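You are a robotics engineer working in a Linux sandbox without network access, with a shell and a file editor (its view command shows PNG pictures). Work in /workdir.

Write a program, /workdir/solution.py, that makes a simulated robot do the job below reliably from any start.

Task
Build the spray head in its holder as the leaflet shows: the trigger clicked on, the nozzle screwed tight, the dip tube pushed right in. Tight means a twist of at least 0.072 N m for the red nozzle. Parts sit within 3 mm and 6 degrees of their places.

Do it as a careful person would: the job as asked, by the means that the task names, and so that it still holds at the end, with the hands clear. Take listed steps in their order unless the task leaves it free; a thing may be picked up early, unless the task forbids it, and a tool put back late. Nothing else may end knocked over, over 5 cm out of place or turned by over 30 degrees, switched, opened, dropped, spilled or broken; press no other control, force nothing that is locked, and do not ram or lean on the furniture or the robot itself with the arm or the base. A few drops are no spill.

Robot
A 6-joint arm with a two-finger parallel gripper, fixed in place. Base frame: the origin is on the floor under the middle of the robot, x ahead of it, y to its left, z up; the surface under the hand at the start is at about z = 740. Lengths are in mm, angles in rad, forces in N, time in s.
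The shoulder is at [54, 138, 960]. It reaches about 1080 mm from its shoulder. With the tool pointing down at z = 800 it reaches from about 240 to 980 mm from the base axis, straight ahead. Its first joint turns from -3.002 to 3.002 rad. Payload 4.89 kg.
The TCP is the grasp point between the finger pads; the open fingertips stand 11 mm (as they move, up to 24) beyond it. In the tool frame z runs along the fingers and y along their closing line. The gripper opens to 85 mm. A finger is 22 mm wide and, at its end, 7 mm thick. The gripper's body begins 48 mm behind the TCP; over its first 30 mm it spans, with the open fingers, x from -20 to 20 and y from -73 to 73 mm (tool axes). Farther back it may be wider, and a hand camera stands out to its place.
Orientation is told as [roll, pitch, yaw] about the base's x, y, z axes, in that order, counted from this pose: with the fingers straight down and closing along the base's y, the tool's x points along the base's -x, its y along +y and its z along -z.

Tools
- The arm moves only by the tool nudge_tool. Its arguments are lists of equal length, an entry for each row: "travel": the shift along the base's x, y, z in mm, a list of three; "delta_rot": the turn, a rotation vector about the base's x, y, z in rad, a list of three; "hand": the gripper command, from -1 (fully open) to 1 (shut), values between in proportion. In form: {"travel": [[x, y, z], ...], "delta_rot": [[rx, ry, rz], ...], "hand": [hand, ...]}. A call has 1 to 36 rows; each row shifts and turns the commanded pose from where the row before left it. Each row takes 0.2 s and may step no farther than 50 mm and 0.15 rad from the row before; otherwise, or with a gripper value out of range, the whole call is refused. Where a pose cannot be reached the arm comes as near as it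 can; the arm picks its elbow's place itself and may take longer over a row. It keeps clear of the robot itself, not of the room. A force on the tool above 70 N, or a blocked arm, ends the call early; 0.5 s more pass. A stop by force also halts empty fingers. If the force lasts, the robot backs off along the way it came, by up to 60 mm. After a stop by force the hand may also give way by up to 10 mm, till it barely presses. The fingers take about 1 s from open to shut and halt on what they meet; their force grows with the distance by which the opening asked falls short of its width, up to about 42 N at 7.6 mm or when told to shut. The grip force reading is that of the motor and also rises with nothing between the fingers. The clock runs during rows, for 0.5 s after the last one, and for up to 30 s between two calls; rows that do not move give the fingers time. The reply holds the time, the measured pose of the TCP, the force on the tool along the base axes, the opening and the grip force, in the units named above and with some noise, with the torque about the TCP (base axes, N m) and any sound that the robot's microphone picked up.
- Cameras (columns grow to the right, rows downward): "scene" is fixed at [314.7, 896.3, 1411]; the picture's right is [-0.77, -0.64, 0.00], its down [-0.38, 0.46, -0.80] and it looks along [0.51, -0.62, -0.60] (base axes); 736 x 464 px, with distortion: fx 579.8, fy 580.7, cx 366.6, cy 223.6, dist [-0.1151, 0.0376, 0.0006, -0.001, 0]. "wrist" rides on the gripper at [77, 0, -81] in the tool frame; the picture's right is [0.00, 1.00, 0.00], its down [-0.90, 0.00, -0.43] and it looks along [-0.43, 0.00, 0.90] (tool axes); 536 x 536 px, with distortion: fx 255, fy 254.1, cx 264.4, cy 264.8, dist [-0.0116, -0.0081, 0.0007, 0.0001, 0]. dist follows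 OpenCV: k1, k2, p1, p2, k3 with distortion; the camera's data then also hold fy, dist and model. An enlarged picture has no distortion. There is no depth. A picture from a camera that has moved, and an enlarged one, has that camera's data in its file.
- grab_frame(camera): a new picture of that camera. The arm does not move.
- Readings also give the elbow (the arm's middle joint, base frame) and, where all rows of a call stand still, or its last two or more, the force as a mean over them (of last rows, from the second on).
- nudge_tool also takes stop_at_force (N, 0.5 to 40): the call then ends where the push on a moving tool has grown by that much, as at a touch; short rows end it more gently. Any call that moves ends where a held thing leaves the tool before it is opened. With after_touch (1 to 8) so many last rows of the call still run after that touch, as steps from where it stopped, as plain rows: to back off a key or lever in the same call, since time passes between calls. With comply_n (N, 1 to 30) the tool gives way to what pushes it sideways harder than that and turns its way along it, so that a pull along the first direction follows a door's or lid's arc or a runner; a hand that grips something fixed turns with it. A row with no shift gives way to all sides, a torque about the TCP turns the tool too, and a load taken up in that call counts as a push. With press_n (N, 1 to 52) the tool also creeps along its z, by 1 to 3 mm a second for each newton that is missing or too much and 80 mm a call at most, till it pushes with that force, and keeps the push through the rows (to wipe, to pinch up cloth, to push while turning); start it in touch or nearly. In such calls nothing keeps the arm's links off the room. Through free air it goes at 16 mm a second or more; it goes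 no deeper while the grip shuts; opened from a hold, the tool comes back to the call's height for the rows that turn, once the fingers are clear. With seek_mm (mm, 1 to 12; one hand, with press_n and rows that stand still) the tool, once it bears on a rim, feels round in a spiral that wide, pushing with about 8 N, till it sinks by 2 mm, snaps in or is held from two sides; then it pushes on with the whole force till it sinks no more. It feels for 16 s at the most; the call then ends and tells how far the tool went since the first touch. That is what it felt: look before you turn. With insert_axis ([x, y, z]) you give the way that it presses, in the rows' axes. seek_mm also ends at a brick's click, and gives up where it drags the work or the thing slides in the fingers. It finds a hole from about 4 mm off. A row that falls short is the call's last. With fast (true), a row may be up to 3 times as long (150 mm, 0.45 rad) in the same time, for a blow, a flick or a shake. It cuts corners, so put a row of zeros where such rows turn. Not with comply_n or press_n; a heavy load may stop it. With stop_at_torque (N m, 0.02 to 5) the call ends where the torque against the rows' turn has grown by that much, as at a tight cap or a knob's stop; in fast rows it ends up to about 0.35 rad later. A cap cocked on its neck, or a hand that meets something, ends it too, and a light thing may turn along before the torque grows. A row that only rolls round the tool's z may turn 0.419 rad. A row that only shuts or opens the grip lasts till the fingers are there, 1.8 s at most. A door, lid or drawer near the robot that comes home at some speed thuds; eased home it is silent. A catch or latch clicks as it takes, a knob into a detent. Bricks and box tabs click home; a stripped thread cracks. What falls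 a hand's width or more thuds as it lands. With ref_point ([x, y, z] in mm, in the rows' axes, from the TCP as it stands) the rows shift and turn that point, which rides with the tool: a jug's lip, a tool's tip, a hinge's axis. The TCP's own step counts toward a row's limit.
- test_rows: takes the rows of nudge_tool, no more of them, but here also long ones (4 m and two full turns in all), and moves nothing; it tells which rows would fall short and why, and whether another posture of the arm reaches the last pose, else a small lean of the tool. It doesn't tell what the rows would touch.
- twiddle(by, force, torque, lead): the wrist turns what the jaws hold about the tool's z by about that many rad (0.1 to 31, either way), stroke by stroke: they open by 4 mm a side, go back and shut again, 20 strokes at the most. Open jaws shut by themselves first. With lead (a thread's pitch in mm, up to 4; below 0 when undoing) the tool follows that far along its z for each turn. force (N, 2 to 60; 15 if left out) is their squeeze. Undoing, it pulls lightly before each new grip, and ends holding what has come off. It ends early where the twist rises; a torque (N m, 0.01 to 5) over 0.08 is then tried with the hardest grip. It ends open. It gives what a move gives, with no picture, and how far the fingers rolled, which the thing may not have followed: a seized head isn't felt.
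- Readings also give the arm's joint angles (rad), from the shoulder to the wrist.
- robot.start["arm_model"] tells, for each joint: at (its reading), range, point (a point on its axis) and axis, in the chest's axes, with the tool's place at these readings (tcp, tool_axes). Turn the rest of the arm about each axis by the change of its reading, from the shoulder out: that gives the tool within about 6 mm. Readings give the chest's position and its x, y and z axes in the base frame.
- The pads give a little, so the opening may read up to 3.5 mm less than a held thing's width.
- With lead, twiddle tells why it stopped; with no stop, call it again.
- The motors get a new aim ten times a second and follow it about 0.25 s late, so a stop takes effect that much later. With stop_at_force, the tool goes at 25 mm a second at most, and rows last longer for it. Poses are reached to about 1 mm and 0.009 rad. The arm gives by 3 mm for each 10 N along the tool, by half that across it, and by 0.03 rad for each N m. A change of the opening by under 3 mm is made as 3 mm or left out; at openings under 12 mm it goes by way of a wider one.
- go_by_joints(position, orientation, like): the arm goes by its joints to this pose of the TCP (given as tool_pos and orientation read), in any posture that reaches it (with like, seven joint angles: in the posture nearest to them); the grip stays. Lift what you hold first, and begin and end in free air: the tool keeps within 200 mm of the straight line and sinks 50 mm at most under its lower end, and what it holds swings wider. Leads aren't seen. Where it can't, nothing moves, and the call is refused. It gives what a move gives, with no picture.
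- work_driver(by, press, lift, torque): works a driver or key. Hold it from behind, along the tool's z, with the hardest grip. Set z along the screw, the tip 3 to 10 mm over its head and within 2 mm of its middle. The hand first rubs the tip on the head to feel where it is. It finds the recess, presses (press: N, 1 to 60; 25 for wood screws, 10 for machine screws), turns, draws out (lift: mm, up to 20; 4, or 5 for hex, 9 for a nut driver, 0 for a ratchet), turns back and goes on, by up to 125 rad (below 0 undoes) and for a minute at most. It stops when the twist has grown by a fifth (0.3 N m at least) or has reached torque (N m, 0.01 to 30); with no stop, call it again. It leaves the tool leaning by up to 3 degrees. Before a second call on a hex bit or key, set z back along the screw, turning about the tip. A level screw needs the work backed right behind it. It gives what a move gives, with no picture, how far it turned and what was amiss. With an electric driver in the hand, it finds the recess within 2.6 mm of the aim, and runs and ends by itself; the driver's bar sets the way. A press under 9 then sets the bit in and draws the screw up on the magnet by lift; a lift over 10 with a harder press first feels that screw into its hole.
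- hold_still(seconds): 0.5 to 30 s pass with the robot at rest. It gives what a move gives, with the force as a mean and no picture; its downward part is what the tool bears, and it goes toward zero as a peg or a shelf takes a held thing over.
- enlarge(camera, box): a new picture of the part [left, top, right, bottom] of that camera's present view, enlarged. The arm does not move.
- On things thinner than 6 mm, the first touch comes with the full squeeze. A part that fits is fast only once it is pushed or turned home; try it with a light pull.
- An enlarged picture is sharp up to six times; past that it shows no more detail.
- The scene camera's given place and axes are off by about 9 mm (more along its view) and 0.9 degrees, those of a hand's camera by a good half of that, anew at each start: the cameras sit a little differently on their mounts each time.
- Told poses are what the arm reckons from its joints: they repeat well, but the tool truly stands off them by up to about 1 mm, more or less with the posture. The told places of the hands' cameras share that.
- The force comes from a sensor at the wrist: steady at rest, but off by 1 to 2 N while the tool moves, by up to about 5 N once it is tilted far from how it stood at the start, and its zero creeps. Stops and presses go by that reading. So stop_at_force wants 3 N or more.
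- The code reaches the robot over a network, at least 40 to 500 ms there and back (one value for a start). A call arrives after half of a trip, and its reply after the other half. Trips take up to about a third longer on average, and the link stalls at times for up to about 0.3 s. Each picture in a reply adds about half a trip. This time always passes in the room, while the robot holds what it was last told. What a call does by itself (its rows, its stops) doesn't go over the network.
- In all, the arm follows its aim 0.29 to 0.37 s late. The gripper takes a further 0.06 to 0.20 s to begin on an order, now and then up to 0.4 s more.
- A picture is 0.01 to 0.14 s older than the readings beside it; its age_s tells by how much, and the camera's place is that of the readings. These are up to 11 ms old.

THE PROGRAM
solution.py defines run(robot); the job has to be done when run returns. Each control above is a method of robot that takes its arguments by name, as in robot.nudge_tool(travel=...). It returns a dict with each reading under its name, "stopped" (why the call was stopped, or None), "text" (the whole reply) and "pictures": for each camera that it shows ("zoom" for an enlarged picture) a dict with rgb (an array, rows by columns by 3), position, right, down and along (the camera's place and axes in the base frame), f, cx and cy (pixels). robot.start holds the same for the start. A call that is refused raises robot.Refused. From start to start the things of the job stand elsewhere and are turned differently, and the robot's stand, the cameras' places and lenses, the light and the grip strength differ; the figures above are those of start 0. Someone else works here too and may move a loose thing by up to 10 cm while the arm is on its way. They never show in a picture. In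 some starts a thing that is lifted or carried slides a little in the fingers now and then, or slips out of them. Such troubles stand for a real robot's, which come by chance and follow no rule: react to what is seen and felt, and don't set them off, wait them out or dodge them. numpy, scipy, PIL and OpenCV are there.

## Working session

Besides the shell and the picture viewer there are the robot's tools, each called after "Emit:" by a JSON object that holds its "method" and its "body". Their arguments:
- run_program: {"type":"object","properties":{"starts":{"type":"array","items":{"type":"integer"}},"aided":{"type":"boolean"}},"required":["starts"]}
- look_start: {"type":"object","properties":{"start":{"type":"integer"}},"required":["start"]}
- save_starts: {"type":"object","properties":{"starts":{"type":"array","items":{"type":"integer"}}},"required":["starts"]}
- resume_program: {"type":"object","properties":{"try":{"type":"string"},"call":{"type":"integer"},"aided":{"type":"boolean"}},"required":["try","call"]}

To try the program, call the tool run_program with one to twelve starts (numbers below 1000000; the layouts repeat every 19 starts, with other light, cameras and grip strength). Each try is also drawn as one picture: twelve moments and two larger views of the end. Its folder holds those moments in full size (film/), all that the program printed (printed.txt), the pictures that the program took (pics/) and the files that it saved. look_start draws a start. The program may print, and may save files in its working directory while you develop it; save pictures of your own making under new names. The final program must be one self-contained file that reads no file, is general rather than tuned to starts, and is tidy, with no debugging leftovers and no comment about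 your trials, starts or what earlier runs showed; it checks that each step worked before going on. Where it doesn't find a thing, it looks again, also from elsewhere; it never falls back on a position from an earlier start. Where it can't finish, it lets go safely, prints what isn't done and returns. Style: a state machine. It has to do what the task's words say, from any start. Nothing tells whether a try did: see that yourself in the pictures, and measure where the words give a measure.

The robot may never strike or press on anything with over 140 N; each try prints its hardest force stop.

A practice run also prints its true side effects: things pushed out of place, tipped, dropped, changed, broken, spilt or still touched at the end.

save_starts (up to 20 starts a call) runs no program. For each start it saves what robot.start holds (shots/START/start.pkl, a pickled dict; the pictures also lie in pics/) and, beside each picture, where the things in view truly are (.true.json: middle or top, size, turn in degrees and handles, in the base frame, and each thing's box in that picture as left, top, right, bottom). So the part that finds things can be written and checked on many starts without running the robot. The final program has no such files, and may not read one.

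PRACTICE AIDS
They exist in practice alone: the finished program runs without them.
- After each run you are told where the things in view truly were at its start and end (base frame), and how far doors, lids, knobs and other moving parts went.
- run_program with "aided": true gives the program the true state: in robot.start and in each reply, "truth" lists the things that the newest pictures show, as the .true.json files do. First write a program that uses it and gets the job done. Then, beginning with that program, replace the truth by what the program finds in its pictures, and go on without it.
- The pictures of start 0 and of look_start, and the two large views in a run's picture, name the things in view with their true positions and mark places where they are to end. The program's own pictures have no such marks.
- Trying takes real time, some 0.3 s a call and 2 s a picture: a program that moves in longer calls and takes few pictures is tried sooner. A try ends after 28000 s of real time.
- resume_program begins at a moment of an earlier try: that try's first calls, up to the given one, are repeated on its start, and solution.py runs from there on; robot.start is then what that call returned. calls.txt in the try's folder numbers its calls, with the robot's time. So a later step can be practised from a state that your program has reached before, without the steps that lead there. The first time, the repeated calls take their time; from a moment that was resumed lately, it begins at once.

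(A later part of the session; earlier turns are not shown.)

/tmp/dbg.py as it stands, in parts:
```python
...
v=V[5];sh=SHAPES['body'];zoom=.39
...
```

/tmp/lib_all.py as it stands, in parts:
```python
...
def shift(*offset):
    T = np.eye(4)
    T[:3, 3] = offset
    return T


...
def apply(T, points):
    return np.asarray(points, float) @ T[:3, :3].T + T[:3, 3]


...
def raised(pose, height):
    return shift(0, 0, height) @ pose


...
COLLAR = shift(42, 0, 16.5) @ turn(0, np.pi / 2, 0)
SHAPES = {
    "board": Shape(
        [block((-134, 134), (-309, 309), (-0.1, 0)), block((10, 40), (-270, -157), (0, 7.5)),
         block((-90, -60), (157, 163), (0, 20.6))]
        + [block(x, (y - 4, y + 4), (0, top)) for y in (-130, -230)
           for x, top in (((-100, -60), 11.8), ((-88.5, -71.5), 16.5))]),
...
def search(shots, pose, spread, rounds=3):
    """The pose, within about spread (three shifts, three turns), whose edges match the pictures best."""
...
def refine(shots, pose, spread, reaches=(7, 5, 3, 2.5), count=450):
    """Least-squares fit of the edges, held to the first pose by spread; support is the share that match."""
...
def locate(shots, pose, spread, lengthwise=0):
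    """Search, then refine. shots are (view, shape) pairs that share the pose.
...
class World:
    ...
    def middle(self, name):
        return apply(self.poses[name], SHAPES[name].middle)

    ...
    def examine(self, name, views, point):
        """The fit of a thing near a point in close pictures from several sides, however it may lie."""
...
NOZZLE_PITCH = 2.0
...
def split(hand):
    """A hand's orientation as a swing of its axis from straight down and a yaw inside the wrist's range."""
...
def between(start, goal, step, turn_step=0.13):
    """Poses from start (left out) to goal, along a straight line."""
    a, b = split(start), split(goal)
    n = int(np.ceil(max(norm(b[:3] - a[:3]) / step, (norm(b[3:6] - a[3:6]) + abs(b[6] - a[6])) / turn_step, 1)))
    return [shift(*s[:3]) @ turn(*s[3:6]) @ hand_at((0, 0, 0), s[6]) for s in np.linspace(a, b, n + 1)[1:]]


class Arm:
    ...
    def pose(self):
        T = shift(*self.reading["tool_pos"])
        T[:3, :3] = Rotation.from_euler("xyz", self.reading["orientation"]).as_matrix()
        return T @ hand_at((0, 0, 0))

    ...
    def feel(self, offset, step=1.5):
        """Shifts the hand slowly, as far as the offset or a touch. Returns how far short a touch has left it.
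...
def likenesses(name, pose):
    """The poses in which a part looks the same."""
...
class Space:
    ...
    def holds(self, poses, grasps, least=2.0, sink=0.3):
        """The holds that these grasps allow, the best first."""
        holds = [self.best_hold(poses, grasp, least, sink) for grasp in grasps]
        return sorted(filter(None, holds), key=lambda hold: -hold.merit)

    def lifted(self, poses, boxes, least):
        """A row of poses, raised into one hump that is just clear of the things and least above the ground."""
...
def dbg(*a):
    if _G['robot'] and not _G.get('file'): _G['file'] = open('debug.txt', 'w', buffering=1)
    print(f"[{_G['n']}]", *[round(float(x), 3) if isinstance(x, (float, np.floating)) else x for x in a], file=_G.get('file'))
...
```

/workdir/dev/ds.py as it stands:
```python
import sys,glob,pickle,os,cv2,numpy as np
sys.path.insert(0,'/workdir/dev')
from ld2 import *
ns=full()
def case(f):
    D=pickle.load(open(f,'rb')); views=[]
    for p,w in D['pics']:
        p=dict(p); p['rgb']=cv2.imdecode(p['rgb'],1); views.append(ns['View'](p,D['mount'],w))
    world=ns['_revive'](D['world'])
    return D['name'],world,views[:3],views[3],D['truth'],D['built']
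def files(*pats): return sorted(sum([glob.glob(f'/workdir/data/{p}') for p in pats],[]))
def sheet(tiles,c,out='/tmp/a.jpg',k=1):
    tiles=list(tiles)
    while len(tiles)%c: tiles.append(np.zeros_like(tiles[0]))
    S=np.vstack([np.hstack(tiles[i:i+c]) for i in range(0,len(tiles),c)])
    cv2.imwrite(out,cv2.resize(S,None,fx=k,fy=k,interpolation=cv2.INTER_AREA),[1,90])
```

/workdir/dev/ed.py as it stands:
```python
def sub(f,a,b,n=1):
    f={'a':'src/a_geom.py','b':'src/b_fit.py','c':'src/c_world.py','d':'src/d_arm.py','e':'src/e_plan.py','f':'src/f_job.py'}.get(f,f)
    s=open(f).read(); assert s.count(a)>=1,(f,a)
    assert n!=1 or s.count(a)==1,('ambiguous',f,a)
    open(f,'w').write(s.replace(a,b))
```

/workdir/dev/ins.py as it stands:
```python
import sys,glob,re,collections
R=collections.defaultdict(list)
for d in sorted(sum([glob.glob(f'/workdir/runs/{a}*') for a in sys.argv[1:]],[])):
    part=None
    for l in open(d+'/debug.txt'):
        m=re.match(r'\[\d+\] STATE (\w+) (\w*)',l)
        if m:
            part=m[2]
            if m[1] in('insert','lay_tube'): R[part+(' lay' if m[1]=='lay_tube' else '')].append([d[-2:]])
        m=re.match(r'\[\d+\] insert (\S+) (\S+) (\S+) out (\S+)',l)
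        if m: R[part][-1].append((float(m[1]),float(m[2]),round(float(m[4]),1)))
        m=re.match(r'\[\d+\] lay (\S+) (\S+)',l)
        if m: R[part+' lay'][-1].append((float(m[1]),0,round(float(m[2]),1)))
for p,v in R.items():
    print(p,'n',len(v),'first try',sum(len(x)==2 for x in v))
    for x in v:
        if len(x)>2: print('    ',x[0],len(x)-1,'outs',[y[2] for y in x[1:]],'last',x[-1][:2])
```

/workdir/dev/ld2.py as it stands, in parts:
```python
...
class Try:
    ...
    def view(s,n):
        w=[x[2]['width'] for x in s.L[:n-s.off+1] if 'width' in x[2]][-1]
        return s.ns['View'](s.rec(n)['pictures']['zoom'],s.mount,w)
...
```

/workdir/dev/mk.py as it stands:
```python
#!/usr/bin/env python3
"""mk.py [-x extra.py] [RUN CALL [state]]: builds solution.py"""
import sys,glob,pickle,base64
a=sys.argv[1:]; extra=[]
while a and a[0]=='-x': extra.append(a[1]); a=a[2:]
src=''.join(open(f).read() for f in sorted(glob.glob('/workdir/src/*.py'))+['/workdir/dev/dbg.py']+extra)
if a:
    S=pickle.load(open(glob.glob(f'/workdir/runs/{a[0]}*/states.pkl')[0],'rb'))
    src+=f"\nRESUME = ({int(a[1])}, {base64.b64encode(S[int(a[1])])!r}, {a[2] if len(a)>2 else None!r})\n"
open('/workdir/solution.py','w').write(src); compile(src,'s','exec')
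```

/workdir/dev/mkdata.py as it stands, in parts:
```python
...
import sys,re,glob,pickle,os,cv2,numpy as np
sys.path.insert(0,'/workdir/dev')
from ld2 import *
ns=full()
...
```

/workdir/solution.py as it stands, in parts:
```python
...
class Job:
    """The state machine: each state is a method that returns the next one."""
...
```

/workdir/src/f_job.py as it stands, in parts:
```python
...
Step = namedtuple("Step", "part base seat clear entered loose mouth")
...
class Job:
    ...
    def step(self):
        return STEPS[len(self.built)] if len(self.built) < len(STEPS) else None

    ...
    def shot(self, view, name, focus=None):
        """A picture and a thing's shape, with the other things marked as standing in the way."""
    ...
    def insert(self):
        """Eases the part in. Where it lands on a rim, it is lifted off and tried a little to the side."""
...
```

```bash
cd /workdir && python3 dev/mkdata.py '028_start8*' '028_start90' && cat > /tmp/h.py <<'EOF'
import sys,re; sys.path.insert(0,'/workdir/dev')
from ds import *
globals().update(ns); ns['dbg']=lambda *a:None
np.set_printoptions(precision=2,suppress=True)
seen=set()
for f in files('holder_02[78]*'):
    run=os.path.basename(f).split('_')[1]
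    if run in seen: continue
    seen.add(run)
    name,w,views,wide,t,b=case(f)
    job=object.__new__(Job); job.world=w; job.built=b; job.held=None
    vs=[job.shot(v,name)[0] for v in views]
    fit=w.examine(name,vs,w.middle(name))
    f2=locate([(v,SHAPES[name]) for v in vs],fit.pose,(1,1,2,0,0,0.01))
    txt=open(f'/workdir/runs/{run.replace("s","_start")}/debug.txt').read()
    al=re.findall(r'AFTER body .*?\] \[(.*?)\]',txt)[-1]
    print(run,'%.2f %.2f'%(fit.support,f2.support),(f2.pose-fit.pose)[:3,3],'body along',al,'err',apply(f2.pose,SHAPES[name].middle)-t['centre'])
EOF
python3 /tmp/h.py
```

```text
027s70 0.90 0.90 [-0.11 -0.1   0.61] body along 1.22 err [ 1.21 -0.4   0.21]
027s71 0.87 0.88 [ 0.05  0.03 -0.26] body along 0.71 err [ 0.51 -0.41 -0.66]
027s72 0.93 0.90 [-0.07  0.03  0.3 ] body along 1.14 err [ 1.5   1.25 -0.1 ]
027s73 0.88 0.86 [-0.08  0.06  0.17] body along 0.65 err [ 0.34 -0.14 -0.23]
027s74 0.87 0.87 [ 0.02  0.   -0.08] body along 1.16 err [ 0.9  -0.24 -0.48]
027s75 0.91 0.92 [ 0.07  0.02 -0.3 ] body along 0.75 err [-0.24 -0.81 -0.7 ]
027s76 0.81 0.87 [-0.3   0.07 -1.25] body along -0.2 err [-0.69 -0.67 -1.65]
027s77 0.85 0.85 [-0.09  0.01  0.23] body along 0.56 err [ 1.3   0.82 -0.17]
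027s83 0.89 0.89 [-0.01 -0.    0.06] body along 0.88 err [-0.14 -0.05 -0.34]
027s84 0.88 0.87 [-0.09 -0.11  0.47] body along 1.09 err [-0.06  0.24  0.07]
028s78 0.79 0.85 [ 0.09  0.07 -1.24] body along 1.07 err [-0.24  0.27 -1.64]
028s79 0.86 0.86 [ 0.01 -0.01 -0.06] body along 0.9 err [ 1.16  0.44 -0.46]
028s80 0.91 0.92 [-0.1  -0.02  0.6 ] body along 1.5 err [ 0.93 -0.25  0.2 ]
028s81 0.88 0.87 [-0.09 -0.12  0.54] body along 1.37 err [0.57 0.56 0.14]
028s82 0.88 0.90 [-0.04  0.13  0.6 ] body along 0.85 err [0.62 1.2  0.2 ]
028s85 0.90 0.91 [-0.02  0.01  0.11] body along 1.07 err [ 1.03  1.02 -0.29]
028s86 0.90 0.91 [-0.1  -0.01  0.52] body along 0.79 err [-0.06  0.94  0.12]
028s87 0.89 0.91 [ 0.18 -0.04 -0.9 ] body along -0.25 err [ 0.52  0.21 -1.3 ]
028s88 0.80 0.86 [-0.08  0.16  0.94] body along 1.56 err [1.28 0.94 0.54]
028s89 0.93 0.93 [-0.04 -0.01  0.16] body along 0.53 err [ 1.43 -0.05 -0.24]
028s90 0.87 0.89 [-0.17 -0.05  0.64] body along 1.03 err [-0.74  0.03  0.24]
028s91 0.89 0.88 [-0.12  0.08  0.5 ] body along 1.44 err [1.79 1.33 0.1 ]
```

```bash
cd /workdir && cat > /tmp/e.py <<'EOF'
import sys; sys.path.insert(0,'dev')
from ed import sub
sub('f','''STEPS = [
    Step("body", "holder", shift(-77.2, 0, 24.3), 10, 2.5, 0, None),''','''BODY_SEAT = shift(-77.2, 0, 25.2)
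STEPS = [
    Step("body", "holder", BODY_SEAT, 10, 2, 0, None),''')
sub('f','shift(-77.2, 0, 24.3) @ COLLAR @ shift(0, 0, 8)','BODY_SEAT @ COLLAR @ shift(0, 0, 8)')
EOF
python3 /tmp/e.py; grep -h "AFTER body" runs/028*/debug.txt | cut -c1-90;  grep -h -A1 "confirm holder" runs/028*/debug.txt | grep confirm | head -40 | cut -c1-80
```

```text
[58] AFTER body 0.725 0.699 [-0.18  0.74] [1.07] 0.003 False TRUE [737.0, 309.0, 809.0] ya
[63] AFTER body 0.691 0.711 [-0.06  0.01] [0.9] 0.009 False TRUE [591.0, 372.0, 809.0] yaw
[66] AFTER body 0.844 0.736 [-0.23 -0.1 ] [1.5] 0.001 False TRUE [620.0, 290.0, 809.0] yaw
[81] AFTER body 0.816 0.728 [ 0.6  -0.02] [1.37] 0.003 False TRUE [549.0, 360.0, 809.0] ya
[60] AFTER body 0.85 0.72 [0.67 0.71] [0.85] 0.001 False TRUE [592.0, 321.0, 809.0] yaw 36
[79] AFTER body 0.834 0.726 [-0.06 -0.05] [1.07] 0.007 False TRUE [684.0, 433.0, 809.0] ya
[60] AFTER body 0.823 0.725 [-0.53  0.46] [0.79] 0.003 False TRUE [485.0, 328.0, 809.0] ya
[57] AFTER body 0.874 0.762 [-0.17 -0.3 ] [-0.25] 0.006 False TRUE [651.0, 314.0, 809.0] y
[82] AFTER body 0.806 0.71 [-0.47 -0.08] [1.56] 0.002 False TRUE [665.0, 303.0, 809.0] yaw
[59] AFTER body 0.879 0.737 [-0.04  0.24] [0.53] 0.002 False TRUE [581.0, 390.0, 809.0] ya
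[85] AFTER body 0.839 0.734 [-0.37 -0.99] [1.03] 0.002 False TRUE [645.0, 444.0, 809.0] ya
[313] AFTER body 0.844 0.735 [ 0.01 -0.15] [1.44] 0.007 False TRUE [640.0, 406.0, 809.0] y
[44] confirm holder False 0.78 [-0.79  0.32  0.  ] 0.009
[354] confirm holder False 0.9 [-0.6  -1.21 -0.  ] 0.001
[358] confirm holder False 0.91 [-0.14  0.43 -0.  ] -0.0
[44] confirm holder False 0.68 [ 0.35 -0.27  0.  ] 0.001
[431] confirm holder False 0.82 [-0.09  0.05 -0.  ] -0.001
[46] confirm holder False 0.75 [ 0.11  0.29 -0.  ] 0.001
[289] confirm holder False 0.97 [-0.01 -0.44 -0.  ] 0.0
[46] confirm holder False 0.75 [-0.12 -0.76  0.  ] -0.004
[49] confirm holder False 0.76 [-0.23 -0.07  0.  ] -0.002
[420] confirm holder False 0.73 [ 0.23  0.16 -0.  ] -0.002
[44] confirm holder False 0.81 [0.49 0.32 0.  ] -0.002
[47] confirm holder False 0.86 [-0.14  0.32  0.  ] 0.0
[271] confirm holder False 0.92 [ 0.47 -0.43 -0.  ] 0.004
[47] confirm holder False 0.8 [-1.06 -0.42  0.  ] -0.004
[373] confirm holder False 0.82 [ 0.21 -0.41 -0.  ] -0.002
[46] confirm holder False 0.83 [ 0.34 -0.44 -0.  ] 0.0
[318] confirm holder False 0.93 [-0.31 -0.24 -0.  ] 0.004
[44] confirm holder False 0.85 [-0.38 -0.08 -0.  ] -0.0
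[303] confirm holder False 0.9 [ 0.63  0.32 -0.  ] -0.011
[44] confirm holder False 0.66 [ 1.37 -0.71 -0.  ] -0.013
[366] confirm holder False 0.92 [-0.36  0.04 -0.  ] 0.004
[46] confirm holder False 0.82 [-0.27 -0.55  0.  ] -0.003
[269] confirm holder False 0.92 [ 0.25 -0.18 -0.  ] -0.001
[71] confirm holder False 0.88 [-0.04 -0.9   0.  ] -0.004
[371] confirm holder False 0.9 [-0.11  0.26 -0.  ] 0.002
[278] confirm holder False 0.73 [-0.79  0.99 -0.  ] -0.002
[281] confirm holder False 0.75 [ 0.16  0.11 -0.  ] 0.0
[600] confirm holder False 0.87 [-0.11  0.78  0.  ] -0.001
```

```bash
cd /workdir && cat > /tmp/e.py <<'EOF'
import sys; sys.path.insert(0,'dev')
from ed import sub
sub('f','BODY_SIDESTEPS = [(0, 0), (0.8, 0), (-0.8, 0), (1.6, 0), (-1.6, 0), (0.4, 1), (0.4, -1), (-0.6, 1), (-0.6, -1)]',
 'BODY_SIDESTEPS = [(0.4, 0), (1.2, 0), (-0.4, 0), (2, 0), (-1.2, 0), (0.8, 1), (0.8, -1), (-0.4, 1), (-0.4, -1)]')
EOF
python3 /tmp/e.py; cat > dev/final.py <<'EOF'
#!/usr/bin/env python3
"""builds the clean solution.py"""
import glob,ast,re
src=''.join(l for f in sorted(glob.glob('/workdir/src/*.py')) for l in open(f) if '#DBG' not in l)
src+='\n\ndef run(robot):\n    Job(robot).run()\n'
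open('/workdir/solution.py','w').write(src); tree=ast.parse(src)
for n,l in enumerate(src.splitlines(),1):
    if len(l)>120: print('long',n,len(l),l.strip()[:70])
for node in ast.walk(tree):
    names=[node.name] if isinstance(node,(ast.FunctionDef,ast.ClassDef)) else [node.id] if isinstance(node,ast.Name) and isinstance(node.ctx,ast.Store) else [node.attr] if isinstance(node,ast.Attribute) and isinstance(node.ctx,ast.Store) else [a.asname or a.name for a in node.names] if isinstance(node,(ast.Import,ast.ImportFrom)) else []
    for name in names:
        if len(re.findall(r'\b'+re.escape(name)+r'\b',src))<2 and name not in('_','__init__'): print('unused',name)
for fn in ast.walk(tree):
    if isinstance(fn,ast.FunctionDef):
        st={n.id for n in ast.walk(fn) if isinstance(n,ast.Name) and isinstance(n.ctx,ast.Store)}|{a.arg for a in fn.args.args}
        ld={n.id for n in ast.walk(fn) if isinstance(n,ast.Name) and isinstance(n.ctx,ast.Load)}
        if st-ld-{'_','self'}: print('unused local',fn.name,st-ld)
print(len(src.splitlines()),'lines', re.findall(r'dbg|dov|tr\(|truth|pp\(',src))
EOF
python3 dev/final.py
```

```text
long 669 124 mosaic = np.choose(nearest[..., None], [cv2.remap(v.rgb, p, None, cv2.
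long 817 123 return refine(shots, raised(pose, 0 if floats else -height), np.array(
long 960 122 self.reading = self.robot.twiddle(by=angle, force=15, torque=torque, l
long 1100 122 snags = sum(norm((hand - snag)[:3, 3]) < 8 and norm((hand - snag)[:3, 
long 1140 123 way = self.lifted([start] + [pose for a, b in zip(line, line[1:]) for 
long 1201 126 rated = [sorted(((hold.merit, pose) for pose in poses for hold in self
long 1306 127 return apply(inv(self.seat) @ self.arm.pose @ self.held, SHAPES[self.s
unused local insert {'short'}
1753 lines ['tr(', 'tr(']
```

```bash
cd /workdir && cat > /tmp/e.py <<'EOF'
import sys; sys.path.insert(0,'dev')
from ed import sub
sub('c','''        mosaic = np.choose(nearest[..., None], [cv2.remap(v.rgb, p, None, cv2.INTER_LINEAR) for p, v in zip(pixels, views)])
''','''        layers = [cv2.remap(view.rgb, p, None, cv2.INTER_LINEAR) for p, view in zip(pixels, views)]
        mosaic = np.choose(nearest[..., None], layers)
''')
sub('c','''                floats = abs(height) > 3.5
                return refine(shots, raised(pose, 0 if floats else -height), np.array((2, 2, 2 * floats, 0, 0, 0.05))).pose
''','''                if abs(height) > 3.5:
                    return refine(shots, pose, (2, 2, 2, 0, 0, 0.05)).pose
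                return refine(shots, raised(pose, -height), (2, 2, 0, 0, 0, 0.05)).pose
''')
sub('b','fit = refine(shots, search(shots, pose, spread), np.array(spread, float))','fit = refine(shots, search(shots, pose, spread), spread)')
sub('f','refine(shots, rough, np.array((10, 10, 10, 0.03, 0.03, 0.03)), (9','refine(shots, rough, (10, 10, 10, 0.03, 0.03, 0.03), (9')
sub('d','''        self.reading = self.robot.twiddle(by=angle, force=15, torque=torque, lead=float(np.copysign(NOZZLE_PITCH, angle)))
''','''        lead = NOZZLE_PITCH if angle > 0 else -NOZZLE_PITCH
        self.reading = self.robot.twiddle(by=angle, force=15, torque=torque, lead=lead)
''')
sub('e','''            snags = sum(norm((hand - snag)[:3, 3]) < 8 and norm((hand - snag)[:3, :3]) < 0.3 for snag in self.world.snags)
            ease = -grasp.flaw - 0.5 * abs(arm.roll) - 3 * lean - max(0, arm.stretch - 790) / 10 - 3 * snags
''','''            ease = -grasp.flaw - 0.5 * abs(arm.roll) - 3 * lean - max(0, arm.stretch - 790) / 10
            ease -= 3 * self.world.snags_at(hand)
''')
sub('c','''    def middle(self, name):''','''    def snags_at(self, hand):
        """How often a grip has failed at about this hand pose."""
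        return sum(norm((hand - snag)[:3, 3]) < 8 and norm((hand - snag)[:3, :3]) < 0.3 for snag in self.snags)

    def middle(self, name):''')
sub('e','''            way = self.lifted([start] + [pose for a, b in zip(line, line[1:]) for pose in between(a, b, 15)], boxes, least)
''','''            poses = [start] + [pose for a, b in zip(line, line[1:]) for pose in between(a, b, 15)]
            way = self.lifted(poses, boxes, least)
''')
sub('e','''            rated = [sorted(((hold.merit, pose) for pose in poses for hold in self.holds(likenesses(name, pose), wanted)[:1]),
                            key=lambda entry: -entry[0]) for poses in pending]
''','''            rated = [self.grippable(name, poses, wanted) for poses in pending]
''')
sub('e','''    def regrasps(self''','''    def grippable(self, name, poses, grasps):
        """Pairs of a merit and a pose from which one of the grasps can take the part, the best first."""
        rated = [(hold.merit, pose) for pose in poses for hold in self.holds(likenesses(name, pose), grasps)[:1]]
        return sorted(rated, key=lambda entry: -entry[0])

    def regrasps(self''')
sub('f','''        return apply(inv(self.seat) @ self.arm.pose @ self.held, SHAPES[self.step.part].middle) - SHAPES[self.step.part].middle
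''','''        middle = SHAPES[self.step.part].middle
        return apply(inv(self.seat) @ self.arm.pose @ self.held, middle) - middle
''')
sub('f','''            short = arm.feel(way * (out - step.loose + 2.5 * (step.part != "spring")), 1)
            dbg('insert', dx, dy, short, 'out',''','''            arm.feel(way * (out - step.loose + 2.5 * (step.part != "spring")), 1)
            dbg('insert', dx, dy, 0, 'out',''')
EOF
python3 /tmp/e.py; python3 dev/final.py; python3 dev/mk.py
```

```text
1766 lines ['tr(', 'tr(']
```

Emit:
{"method": "run_program", "body": {"starts": [92,93,94,95,96,97,98,99,102,103,109,110], "aided": true}}

```text
start 92: the program ran to its end; ended at 874 s after 358 calls; force stops 0; side effects: none; picture: runs/030_start92/film.png
truly, at the start (base frame, mm): spray head holder middle [628.0, 261.0, 772.0], turned 38.0 degrees; pump body middle [643.0, 516.0, 785.0], turned 120.0 degrees; steel spring middle [769.0, 16.0, 746.0], turned -95.0 degrees; blue piston middle [493.0, 187.0, 761.0], turned 160.0 degrees; orange swirl pin middle [627.0, 109.0, 759.0], turned -138.0 degrees; white dip tube middle [495.0, 72.0, 754.0], turned 98.0 degrees; green trigger middle [536.0, 436.0, 757.0], turned 6.0 degrees; red nozzle middle [715.0, 10.0, 760.0], turned -1.0 degrees
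truly, at the end (base frame, mm): spray head holder middle [628.0, 261.0, 772.0], turned 38.0 degrees; pump body middle [587.0, 228.0, 809.0], turned 38.0 degrees; blue piston middle [586.0, 227.0, 819.0], turned 178.0 degrees; white dip tube middle [666.0, 291.0, 789.0], turned 38.0 degrees; green trigger middle [593.0, 233.0, 834.0], turned 38.0 degrees; red nozzle middle [567.0, 213.0, 844.0], turned -13.0 degrees; blue work board middle [623.0, 256.0, 755.0], turned -93.0 degrees; leaflet middle [924.0, 257.0, 873.0], turned -96.0 degrees
setback: the spring has moved
done: the spray head is built

start 93: the program ran to its end; ended at 928 s after 367 calls; force stops 0; side effects: none; picture: runs/030_start93/film.png
truly, at the start (base frame, mm): spray head holder middle [740.0, 370.0, 772.0], turned -90.0 degrees; pump body middle [810.0, 650.0, 785.0], turned 76.0 degrees; steel spring middle [867.0, 322.0, 747.0], turned 105.0 degrees; blue piston middle [701.0, 168.0, 761.0], turned -13.0 degrees; orange swirl pin middle [645.0, 224.0, 759.0], turned 41.0 degrees; white dip tube middle [568.0, 195.0, 745.0], turned -91.0 degrees; green trigger middle [682.0, 533.0, 757.0], turned 65.0 degrees; red nozzle middle [841.0, 126.0, 760.0], turned -147.0 degrees
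truly, at the end (base frame, mm): spray head holder middle [741.0, 371.0, 772.0], turned -90.0 degrees; pump body middle [741.0, 423.0, 809.0], turned -90.0 degrees; blue piston middle [742.0, 424.0, 819.0], turned 77.0 degrees; white dip tube middle [741.0, 322.0, 789.0], turned -90.0 degrees; green trigger middle [742.0, 416.0, 834.0], turned -89.0 degrees; red nozzle middle [741.0, 448.0, 844.0], turned -146.0 degrees; blue work board middle [720.0, 370.0, 755.0], turned -90.0 degrees; leaflet middle [1010.0, 340.0, 873.0], turned -96.0 degrees
done: the spray head is built

start 94: the program ran to its end; ended at 890 s after 392 calls; force stops 0; side effects: none; picture: runs/030_start94/film.png
truly, at the start (base frame, mm): spray head holder middle [657.0, 324.0, 772.0], turned 85.0 degrees; pump body middle [732.0, 589.0, 785.0], turned -26.0 degrees; steel spring middle [550.0, 69.0, 756.0], turned -13.0 degrees; blue piston middle [460.0, 176.0, 747.0], turned -88.0 degrees; orange swirl pin middle [489.0, 237.0, 759.0], turned -39.0 degrees; white dip tube middle [537.0, 118.0, 754.0], turned 13.0 degrees; green trigger middle [537.0, 445.0, 757.0], turned -58.0 degrees; red nozzle middle [734.0, 77.0, 760.0], turned 145.0 degrees; blue work board middle [620.0, 320.0, 755.0], turned -90.0 degrees; leaflet middle [878.0, 270.0, 873.0], turned -89.0 degrees
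truly, at the end (base frame, mm): spray head holder middle [657.0, 324.0, 772.0], turned 85.0 degrees; pump body middle [653.0, 271.0, 809.0], turned 85.0 degrees; blue piston middle [653.0, 270.0, 819.0], turned -20.0 degrees; white dip tube middle [661.0, 372.0, 789.0], turned 85.0 degrees; green trigger middle [654.0, 279.0, 834.0], turned 85.0 degrees; red nozzle middle [651.0, 246.0, 844.0], turned 141.0 degrees; leaflet middle [878.0, 270.0, 873.0], turned -89.0 degrees; blue work board middle [620.0, 320.0, 755.0], turned -90.0 degrees
done: the spray head is built

start 95: the program ran to its end; ended at 975 s after 386 calls; force stops 0; side effects: none; picture: runs/030_start95/film.png
truly, at the start (base frame, mm): spray head holder middle [768.0, 337.0, 772.0], turned 44.0 degrees; pump body middle [829.0, 519.0, 785.0], turned -112.0 degrees; steel spring middle [850.0, 79.0, 756.0], turned 36.0 degrees; blue piston middle [605.0, 269.0, 761.0], turned -31.0 degrees; orange swirl pin middle [779.0, 202.0, 759.0], turned 38.0 degrees; white dip tube middle [679.0, 194.0, 757.0], turned -170.0 degrees; green trigger middle [705.0, 527.0, 757.0], turned 171.0 degrees; red nozzle middle [810.0, 110.0, 760.0], turned -90.0 degrees; blue work board middle [720.0, 370.0, 755.0], turned -90.0 degrees
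truly, at the end (base frame, mm): spray head holder middle [767.0, 337.0, 772.0], turned 44.0 degrees; pump body middle [730.0, 300.0, 809.0], turned 44.0 degrees; blue piston middle [729.0, 299.0, 819.0], turned -5.0 degrees; white dip tube middle [803.0, 371.0, 789.0], turned 44.0 degrees; green trigger middle [736.0, 305.0, 834.0], turned 44.0 degrees; red nozzle middle [712.0, 283.0, 844.0], turned -99.0 degrees; blue work board middle [720.0, 370.0, 755.0], turned -90.0 degrees; leaflet middle [997.0, 462.0, 873.0], turned -93.0 degrees
setback: the part has left the fingers
setback: the pin is not in its place
setback: the tube has moved
done: the spray head is built

start 96: the program ran to its end; ended at 1122 s after 584 calls; force stops 0; side effects: none; picture: runs/030_start96/film.png
truly, at the start (base frame, mm): spray head holder middle [586.0, 299.0, 772.0], turned 125.0 degrees; pump body middle [741.0, 481.0, 785.0], turned 73.0 degrees; steel spring middle [636.0, -9.0, 756.0], turned 131.0 degrees; blue piston middle [742.0, 185.0, 761.0], turned -160.0 degrees; orange swirl pin middle [672.0, 77.0, 759.0], turned -151.0 degrees; white dip tube middle [539.0, 62.0, 762.0], turned 46.0 degrees; green trigger middle [572.0, 468.0, 757.0], turned -12.0 degrees; red nozzle middle [743.0, 1.0, 760.0], turned -143.0 degrees; blue work board middle [620.0, 270.0, 755.0], turned -90.0 degrees
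truly, at the end (base frame, mm): spray head holder middle [588.0, 299.0, 772.0], turned 125.0 degrees; pump body middle [618.0, 256.0, 809.0], turned 125.0 degrees; blue piston middle [619.0, 255.0, 819.0], turned 150.0 degrees; white dip tube middle [560.0, 339.0, 789.0], turned 125.0 degrees; green trigger middle [614.0, 263.0, 834.0], turned 125.0 degrees; red nozzle middle [633.0, 236.0, 844.0], turned -145.0 degrees; blue work board middle [620.0, 270.0, 755.0], turned -90.0 degrees; leaflet middle [907.0, 234.0, 873.0], turned -84.0 degrees
EXCEPTION KeyError('body')
setback: 'body'
setback: the spring does not go in
setback: the spring does not go in
setback: the nozzle has moved
done: the spray head is built

start 97: the program ran to its end; ended at 668 s after 282 calls; force stops 0; side effects: none; picture: runs/030_start97/film.png
truly, at the start (base frame, mm): spray head holder middle [735.0, 361.0, 772.0], turned 93.0 degrees; pump body middle [815.0, 511.0, 785.0], turned 16.0 degrees; steel spring middle [666.0, 44.0, 756.0], turned 173.0 degrees; blue piston middle [844.0, 228.0, 761.0], turned -86.0 degrees; orange swirl pin middle [696.0, 94.0, 759.0], turned 144.0 degrees; white dip tube middle [585.0, 76.0, 752.0], turned 120.0 degrees; green trigger middle [689.0, 532.0, 757.0], turned -165.0 degrees; red nozzle middle [789.0, 52.0, 760.0], turned 165.0 degrees
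truly, at the end (base frame, mm): spray head holder middle [735.0, 361.0, 772.0], turned 94.0 degrees; pump body middle [739.0, 308.0, 809.0], turned 93.0 degrees; blue piston middle [738.0, 307.0, 819.0], turned 0.0 degrees; white dip tube middle [732.0, 409.0, 789.0], turned 94.0 degrees; green trigger middle [738.0, 316.0, 834.0], turned 94.0 degrees; red nozzle middle [740.0, 283.0, 844.0], turned 161.0 degrees; blue work board middle [720.0, 320.0, 755.0], turned -90.0 degrees; leaflet middle [1031.0, 340.0, 873.0], turned -95.0 degrees
done: the spray head is built

start 98: the program ran to its end; ended at 835 s after 396 calls; force stops 0; side effects: none; picture: runs/030_start98/film.png
truly, at the start (base frame, mm): spray head holder middle [590.0, 320.0, 772.0], turned -90.0 degrees; pump body middle [584.0, 638.0, 785.0], turned 101.0 degrees; steel spring middle [718.0, 302.0, 746.0], turned 132.0 degrees; blue piston middle [549.0, 135.0, 761.0], turned 53.0 degrees; orange swirl pin middle [702.0, 252.0, 759.0], turned -17.0 degrees; white dip tube middle [489.0, 179.0, 766.0], turned 82.0 degrees; green trigger middle [495.0, 513.0, 765.0], turned -90.0 degrees; red nozzle middle [725.0, 16.0, 750.0], turned -114.0 degrees
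truly, at the end (base frame, mm): spray head holder middle [590.0, 320.0, 772.0], turned -90.0 degrees; pump body middle [590.0, 373.0, 809.0], turned -90.0 degrees; blue piston middle [591.0, 374.0, 819.0], turned 131.0 degrees; white dip tube middle [591.0, 272.0, 789.0], turned -90.0 degrees; green trigger middle [590.0, 366.0, 834.0], turned -90.0 degrees; red nozzle middle [590.0, 398.0, 844.0], turned -87.0 degrees; blue work board middle [570.0, 320.0, 755.0], turned -90.0 degrees; leaflet middle [851.0, 344.0, 873.0], turned -97.0 degrees
setback: the spring is not where it was
setback: the piston has moved
done: the spray head is built

start 99: the program ran to its end; ended at 663 s after 304 calls; force stops 0; side effects: none; picture: runs/030_start99/film.png
truly, at the start (base frame, mm): spray head holder middle [620.0, 342.0, 772.0], turned 89.0 degrees; pump body middle [713.0, 656.0, 785.0], turned 51.0 degrees; steel spring middle [587.0, 94.0, 756.0], turned -96.0 degrees; blue piston middle [754.0, 179.0, 761.0], turned 113.0 degrees; orange swirl pin middle [506.0, 288.0, 759.0], turned -90.0 degrees; white dip tube middle [517.0, 158.0, 752.0], turned 175.0 degrees; green trigger middle [593.0, 599.0, 757.0], turned 132.0 degrees; red nozzle middle [722.0, 124.0, 760.0], turned 89.0 degrees
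truly, at the end (base frame, mm): spray head holder middle [620.0, 342.0, 772.0], turned 89.0 degrees; pump body middle [619.0, 289.0, 809.0], turned 89.0 degrees; blue piston middle [619.0, 288.0, 819.0], turned -173.0 degrees; white dip tube middle [622.0, 390.0, 789.0], turned 88.0 degrees; green trigger middle [620.0, 297.0, 834.0], turned 88.0 degrees; red nozzle middle [619.0, 264.0, 844.0], turned 68.0 degrees; blue work board middle [620.0, 370.0, 755.0], turned -90.0 degrees; leaflet middle [925.0, 454.0, 873.0], turned -98.0 degrees
done: the spray head is built

start 102: the program ran to its end; ended at 813 s after 344 calls; force stops 0; side effects: none; picture: runs/030_start102/film.png
truly, at the start (base frame, mm): spray head holder middle [790.0, 420.0, 772.0], turned -90.0 degrees; pump body middle [851.0, 687.0, 785.0], turned -99.0 degrees; steel spring middle [738.0, 162.0, 756.0], turned 31.0 degrees; blue piston middle [848.0, 198.0, 761.0], turned -54.0 degrees; orange swirl pin middle [861.0, 406.0, 759.0], turned 137.0 degrees; white dip tube middle [660.0, 188.0, 754.0], turned 106.0 degrees; green trigger middle [717.0, 644.0, 757.0], turned -55.0 degrees; red nozzle middle [841.0, 143.0, 760.0], turned 155.0 degrees
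truly, at the end (base frame, mm): spray head holder middle [790.0, 420.0, 772.0], turned -90.0 degrees; pump body middle [790.0, 473.0, 809.0], turned -90.0 degrees; blue piston middle [790.0, 474.0, 819.0], turned 10.0 degrees; white dip tube middle [790.0, 372.0, 789.0], turned -90.0 degrees; green trigger middle [790.0, 465.0, 834.0], turned -90.0 degrees; red nozzle middle [790.0, 498.0, 844.0], turned 144.0 degrees; blue work board middle [770.0, 420.0, 755.0], turned -90.0 degrees; leaflet middle [1068.0, 469.0, 873.0], turned -102.0 degrees
done: the spray head is built

start 103: the program ran to its end; ended at 965 s after 438 calls; force stops 0; side effects: none; picture: runs/030_start103/film.png
truly, at the start (base frame, mm): spray head holder middle [699.0, 351.0, 772.0], turned -78.0 degrees; pump body middle [687.0, 553.0, 785.0], turned 6.0 degrees; steel spring middle [615.0, 41.0, 756.0], turned -123.0 degrees; blue piston middle [546.0, 182.0, 761.0], turned 37.0 degrees; orange swirl pin middle [725.0, 88.0, 759.0], turned 81.0 degrees; white dip tube middle [590.0, 138.0, 764.0], turned -90.0 degrees; green trigger middle [631.0, 500.0, 757.0], turned 5.0 degrees; red nozzle middle [834.0, 38.0, 750.0], turned -95.0 degrees; blue work board middle [670.0, 320.0, 755.0], turned -90.0 degrees
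truly, at the end (base frame, mm): spray head holder middle [699.0, 352.0, 772.0], turned -78.0 degrees; pump body middle [689.0, 403.0, 809.0], turned -78.0 degrees; blue piston middle [688.0, 404.0, 819.0], turned 127.0 degrees; white dip tube middle [709.0, 304.0, 789.0], turned -78.0 degrees; green trigger middle [690.0, 396.0, 834.0], turned -78.0 degrees; red nozzle middle [684.0, 428.0, 844.0], turned -14.0 degrees; blue work board middle [670.0, 320.0, 755.0], turned -90.0 degrees; leaflet middle [929.0, 315.0, 873.0], turned -91.0 degrees
setback: the pin is not between the fingers
done: the spray head is built

start 109: the program ran to its end; ended at 975 s after 434 calls; force stops 0; side effects: none; picture: runs/030_start109/film.png
truly, at the start (base frame, mm): spray head holder middle [672.0, 399.0, 772.0], turned -60.0 degrees; pump body middle [829.0, 559.0, 785.0], turned -37.0 degrees; blue piston middle [872.0, 341.0, 747.0], turned 95.0 degrees; orange swirl pin middle [616.0, 140.0, 759.0], turned 170.0 degrees; white dip tube middle [614.0, 251.0, 753.0], turned -2.0 degrees; green trigger middle [641.0, 584.0, 757.0], turned 150.0 degrees; red nozzle middle [821.0, 98.0, 760.0], turned -132.0 degrees
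truly, at the end (base frame, mm): spray head holder middle [672.0, 399.0, 772.0], turned -60.0 degrees; pump body middle [646.0, 444.0, 809.0], turned -60.0 degrees; blue piston middle [645.0, 445.0, 819.0], turned -1.0 degrees; white dip tube middle [697.0, 357.0, 789.0], turned -60.0 degrees; green trigger middle [649.0, 438.0, 834.0], turned -60.0 degrees; red nozzle middle [633.0, 466.0, 844.0], turned 174.0 degrees; blue work board middle [720.0, 370.0, 755.0], turned -90.0 degrees; leaflet middle [1034.0, 412.0, 873.0], turned -100.0 degrees
setback: the part has left the fingers
done: the spray head is built

start 110: the program ran to its end; ended at 774 s after 317 calls; force stops 0; side effects: none; picture: runs/030_start110/film.png
truly, at the start (base frame, mm): spray head holder middle [638.0, 353.0, 772.0], turned -91.0 degrees; pump body middle [715.0, 501.0, 785.0], turned 173.0 degrees; steel spring middle [505.0, 106.0, 756.0], turned -100.0 degrees; blue piston middle [723.0, 231.0, 761.0], turned -24.0 degrees; orange swirl pin middle [491.0, 301.0, 759.0], turned 6.0 degrees; white dip tube middle [475.0, 204.0, 750.0], turned 76.0 degrees; green trigger middle [549.0, 557.0, 757.0], turned -165.0 degrees; red nozzle middle [738.0, 107.0, 760.0], turned 74.0 degrees
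truly, at the end (base frame, mm): spray head holder middle [638.0, 354.0, 772.0], turned -91.0 degrees; pump body middle [639.0, 406.0, 809.0], turned -91.0 degrees; blue piston middle [639.0, 407.0, 819.0], turned 57.0 degrees; white dip tube middle [638.0, 305.0, 789.0], turned -91.0 degrees; green trigger middle [638.0, 399.0, 834.0], turned -91.0 degrees; red nozzle middle [639.0, 431.0, 844.0], turned 72.0 degrees; blue work board middle [618.0, 354.0, 755.0], turned -91.0 degrees; leaflet middle [907.0, 302.0, 873.0], turned -100.0 degrees
setback: the body has moved
setback: the part has left the fingers
done: the spray head is built
```

```bash
cd /workdir && ls runs | tail -20 && grep -A25 EXCEPTION runs/030_start96/debug.txt | head -80
```

```text
028_start85
028_start86
028_start87
028_start88
028_start89
028_start90
028_start91
029_start91
030_start102
030_start103
030_start109
030_start110
030_start92
030_start93
030_start94
030_start95
030_start96
030_start97
030_start98
030_start99
[24] EXCEPTION Traceback (most recent call last):
  File "solution.py", line 1302, in run
    state = state()
  File "solution.py", line 1556, in find
    self.study(name)
    ~~~~~~~~~~^^^^^^
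  File "solution.py", line 1385, in study
    world, shape, point = self.world, SHAPES[name], self.world.middle(name)
                                                    ~~~~~~~~~~~~~~~~~^^^^^^
  File "solution.py", line 633, in middle
    return apply(self.poses[name], SHAPES[name].middle)
                 ~~~~~~~~~~^^^^^^
KeyError: 'body'

[24] setback: 'body'
[24] STATE recover body t=68 cpu=56
[25] STATE find body t=75 cpu=56
[25] STATE survey body t=75 cpu=56
[37]   scan body ['0.78+0.57@[763. 477.]', '0.75+0.84@[743. 482.]', '0.57+0.46@[729. 483.]', '0.40+0.36@[728. 457.]', '0.35+0.47@[737. 460.]'] TRUE [741.0, 481.0, 785.0] yaw 73.0 tilt 0
[37] survey {'board': array([622., 271., 759.]), 'leaflet': array([912., 235., 873.]), 'holder': array([588., 300., 772.]), 'trigger': array([574., 469., 756.]), 'tube': array([544.,  64., 749.]), 'nozzle': array([745.,   1., 760.]), 'piston': array([743., 187., 760.]), 'pin': array([674.,  77., 759.]), 'spring': array([638.,  -9., 756.]), 'body': array([743., 482., 785.])}
[37] STATE find body t=91 cpu=66
[44]   examine ['0.40(0.85/1.0/-1)', '-0.48(0.41/1.0/-5)', '0.39(0.84/1.0/-1)', '0.40(0.85/1.0/-1)']
[44] study body [] 0.848 [735.33 458.05 748.7 ] x->72.9 z[-0. -0.  1.] middle [742.68 481.95 784.7 ] TRUE [741.0, 481.0, 785.0] yaw 73.0 tilt 0
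[44] STATE plan body t=110 cpu=71
[44] plan True 10 6.578 33 [734.45 455.18 792.24] x->-107.1 z[ 0.  0. -1.] 5.992 [-3.    0.   43.54] x->180.0 z[ 0. -0. -1.]
[44] STATE pick body t=110 cpu=71
```

```bash
cd /workdir && python3 dev/rep.py 030; python3 dev/ins.py 030; python3 dev/slips.py 030
```

```text
== 030_start92 layout 16 calls 354 t 862 | put_downs ['spring', 'spring'] | ['done: the spray head is built']
     [90] setback: the spring has moved
     off: body[ 0 -1 0] spring[-1 -1 0] piston[-1 -1 0] trigger[ 0 -1 0] pin[0 0 0] nozzle[0 0 0] tube[0 0 0]
== 030_start93 layout 17 calls 363 t 915 | put_downs ['spring', 'pin'] | ['done: the spray head is built']
     off: body[0 0 0] spring[1 1 0] piston[0 1 0] trigger[0 1 0] pin[0 0 0] nozzle[0 0 0] tube[1 0 0]
== 030_start94 layout 18 calls 388 t 879 | put_downs ['piston', 'piston', 'trigger'] | ['done: the spray head is built']
     off: body[-1 -1 0] spring[-2 -2 0] piston[-1 -1 0] trigger[-1 -1 0] pin[-1 -1 0] nozzle[-1 -1 0] tube[0 0 0]
== 030_start95 layout 0 calls 382 t 966 | put_downs ['pin', 'tube'] | ['done: the spray head is built']
     [188]   TEXT heard: thud, thud
     [188] setback: the part has left the fingers
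     [202] setback: the pin is not in its place
     [309] setback: the tube has moved
     off: body[ 0 -1 0] spring[-1 -1 0] piston[-1 -1 0] trigger[ 0 -1 0] pin[ 0 -1 0] nozzle[ 0 -1 0] tube[ 1 -1 0]
== 030_start96 layout 1 calls 580 t 1113 | put_downs ['spring', 'spring', 'tube'] | ["EXCEPTION KeyError('body')", 'done: the spray head is built']
     [24] setback: 'body'
     [193] setback: the spring does not go in
     [275] setback: the spring does not go in
     [457] setback: the nozzle has moved
     off: body[0 0 0] spring[ 1 -1 0] piston[-1 0 0] trigger[ 0 -1 0] pin[ 0 -1 0] nozzle[ 0 -1 0] tube[1 0 0]
== 030_start97 layout 2 calls 278 t 656 | put_downs [] | ['done: the spray head is built']
     off: body[-1 0 0] spring[0 0 0] piston[-1 1 0] trigger[-1 0 0] pin[-1 0 0] nozzle[-1 0 0] tube[0 0 0]
== 030_start98 layout 3 calls 392 t 825 | put_downs ['spring', 'nozzle'] | ['done: the spray head is built']
     [73] setback: the spring is not where it was
     [170] setback: the piston has moved
     off: body[-1 0 0] spring[-2 1 0] piston[-1 1 0] trigger[-2 0 0] pin[-1 0 0] nozzle[-1 0 0] tube[0 1 0]
== 030_start99 layout 4 calls 300 t 652 | put_downs ['tube'] | ['done: the spray head is built']
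     off: body[-1 0 0] spring[0 1 0] piston[-1 0 0] trigger[ 0 -1 0] pin[0 0 0] nozzle[-1 0 0] tube[ 0 -1 0]
== 030_start102 layout 7 calls 340 t 802 | put_downs ['body', 'trigger'] | ['done: the spray head is built']
     off: body[-1 0 0] spring[0 0 0] piston[-1 0 0] trigger[0 0 0] pin[-1 0 0] nozzle[-1 0 0] tube[0 0 0]
== 030_start103 layout 8 calls 434 t 956 | put_downs ['trigger', 'pin', 'pin', 'nozzle', 'nozzle'] | ['done: the spray head is built']
     [217] setback: the pin is not between the fingers
     off: body[0 1 0] spring[0 2 0] piston[0 0 0] trigger[0 0 0] pin[0 0 0] nozzle[0 1 0] tube[1 0 0]
== 030_start109 layout 14 calls 430 t 967 | put_downs ['body', 'spring', 'piston', 'piston', 'nozzle'] | ['done: the spray head is built']
     [318] setback: the part has left the fingers
     off: body[0 0 0] spring[ 1 -1 0] piston[0 0 0] trigger[-1 0 0] pin[ 1 -1 0] nozzle[0 0 0] tube[1 1 0]
== 030_start110 layout 15 calls 313 t 762 | put_downs ['tube'] | ['done: the spray head is built']
     [222] setback: the body has moved
     [266] setback: the part has left the fingers
     off: body[0 0 0] spring[-1 0 0] piston[0 0 0] trigger[ 0 -1 0] pin[0 0 0] nozzle[0 0 0] tube[1 1 0]
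body n 12 first try 8
     03 2 outs [7.6, -2.0] last (1.2, 0.0)
     93 2 outs [7.7, -0.9] last (1.2, 0.0)
     94 2 outs [6.7, -1.5] last (1.2, 0.0)
     98 2 outs [8.8, -1.3] last (1.2, 0.0)
spring n 14 first try 12
     96 9 outs [22.3, 27.2, 22.4, 22.4, 22.5, 22.6, 22.2, 22.2, 22.5] last (-1.8, -0.4)
     96 9 outs [22.7, 23.0, 22.7, 22.4, 22.5, 22.8, 22.5, 22.7, 25.6] last (-1.8, -0.4)
piston n 12 first try 12
trigger n 12 first try 8
     02 3 outs [11.1, 25.2, 1.4] last (0.0, 0.7)
     94 3 outs [26.7, 26.7, 2.0] last (0.0, 0.7)
     96 3 outs [12.7, 26.4, 1.8] last (0.0, 0.7)
     98 2 outs [10.6, 0.5] last (0.0, -0.7)
pin n 12 first try 12
nozzle n 12 first try 10
     94 3 outs [12.0, 12.0, 4.7] last (0.0, 0.7)
     96 3 outs [13.7, 13.7, 6.1] last (0.0, 0.7)
tube lay n 12 first try 12
tube n 12 first try 12
030_start109 318 nozzle row 12 / 19 tcp [708. 322. 877.] v [-81. 159.  47.] end [723.0, 241.0, 759.0] tilt 90 dist 82
030_start110 266 tube row 16 / 16 tcp [540. 304. 807.] v [  0.   0. -50.] end [559.0, 276.0, 754.0] tilt 67 dist 34
030_start95 188 pin row 9 / 9 tcp [711. 282. 919.] v [-34.  41.   0.] end [710.0, 387.0, 753.0] tilt 90 dist 105
```

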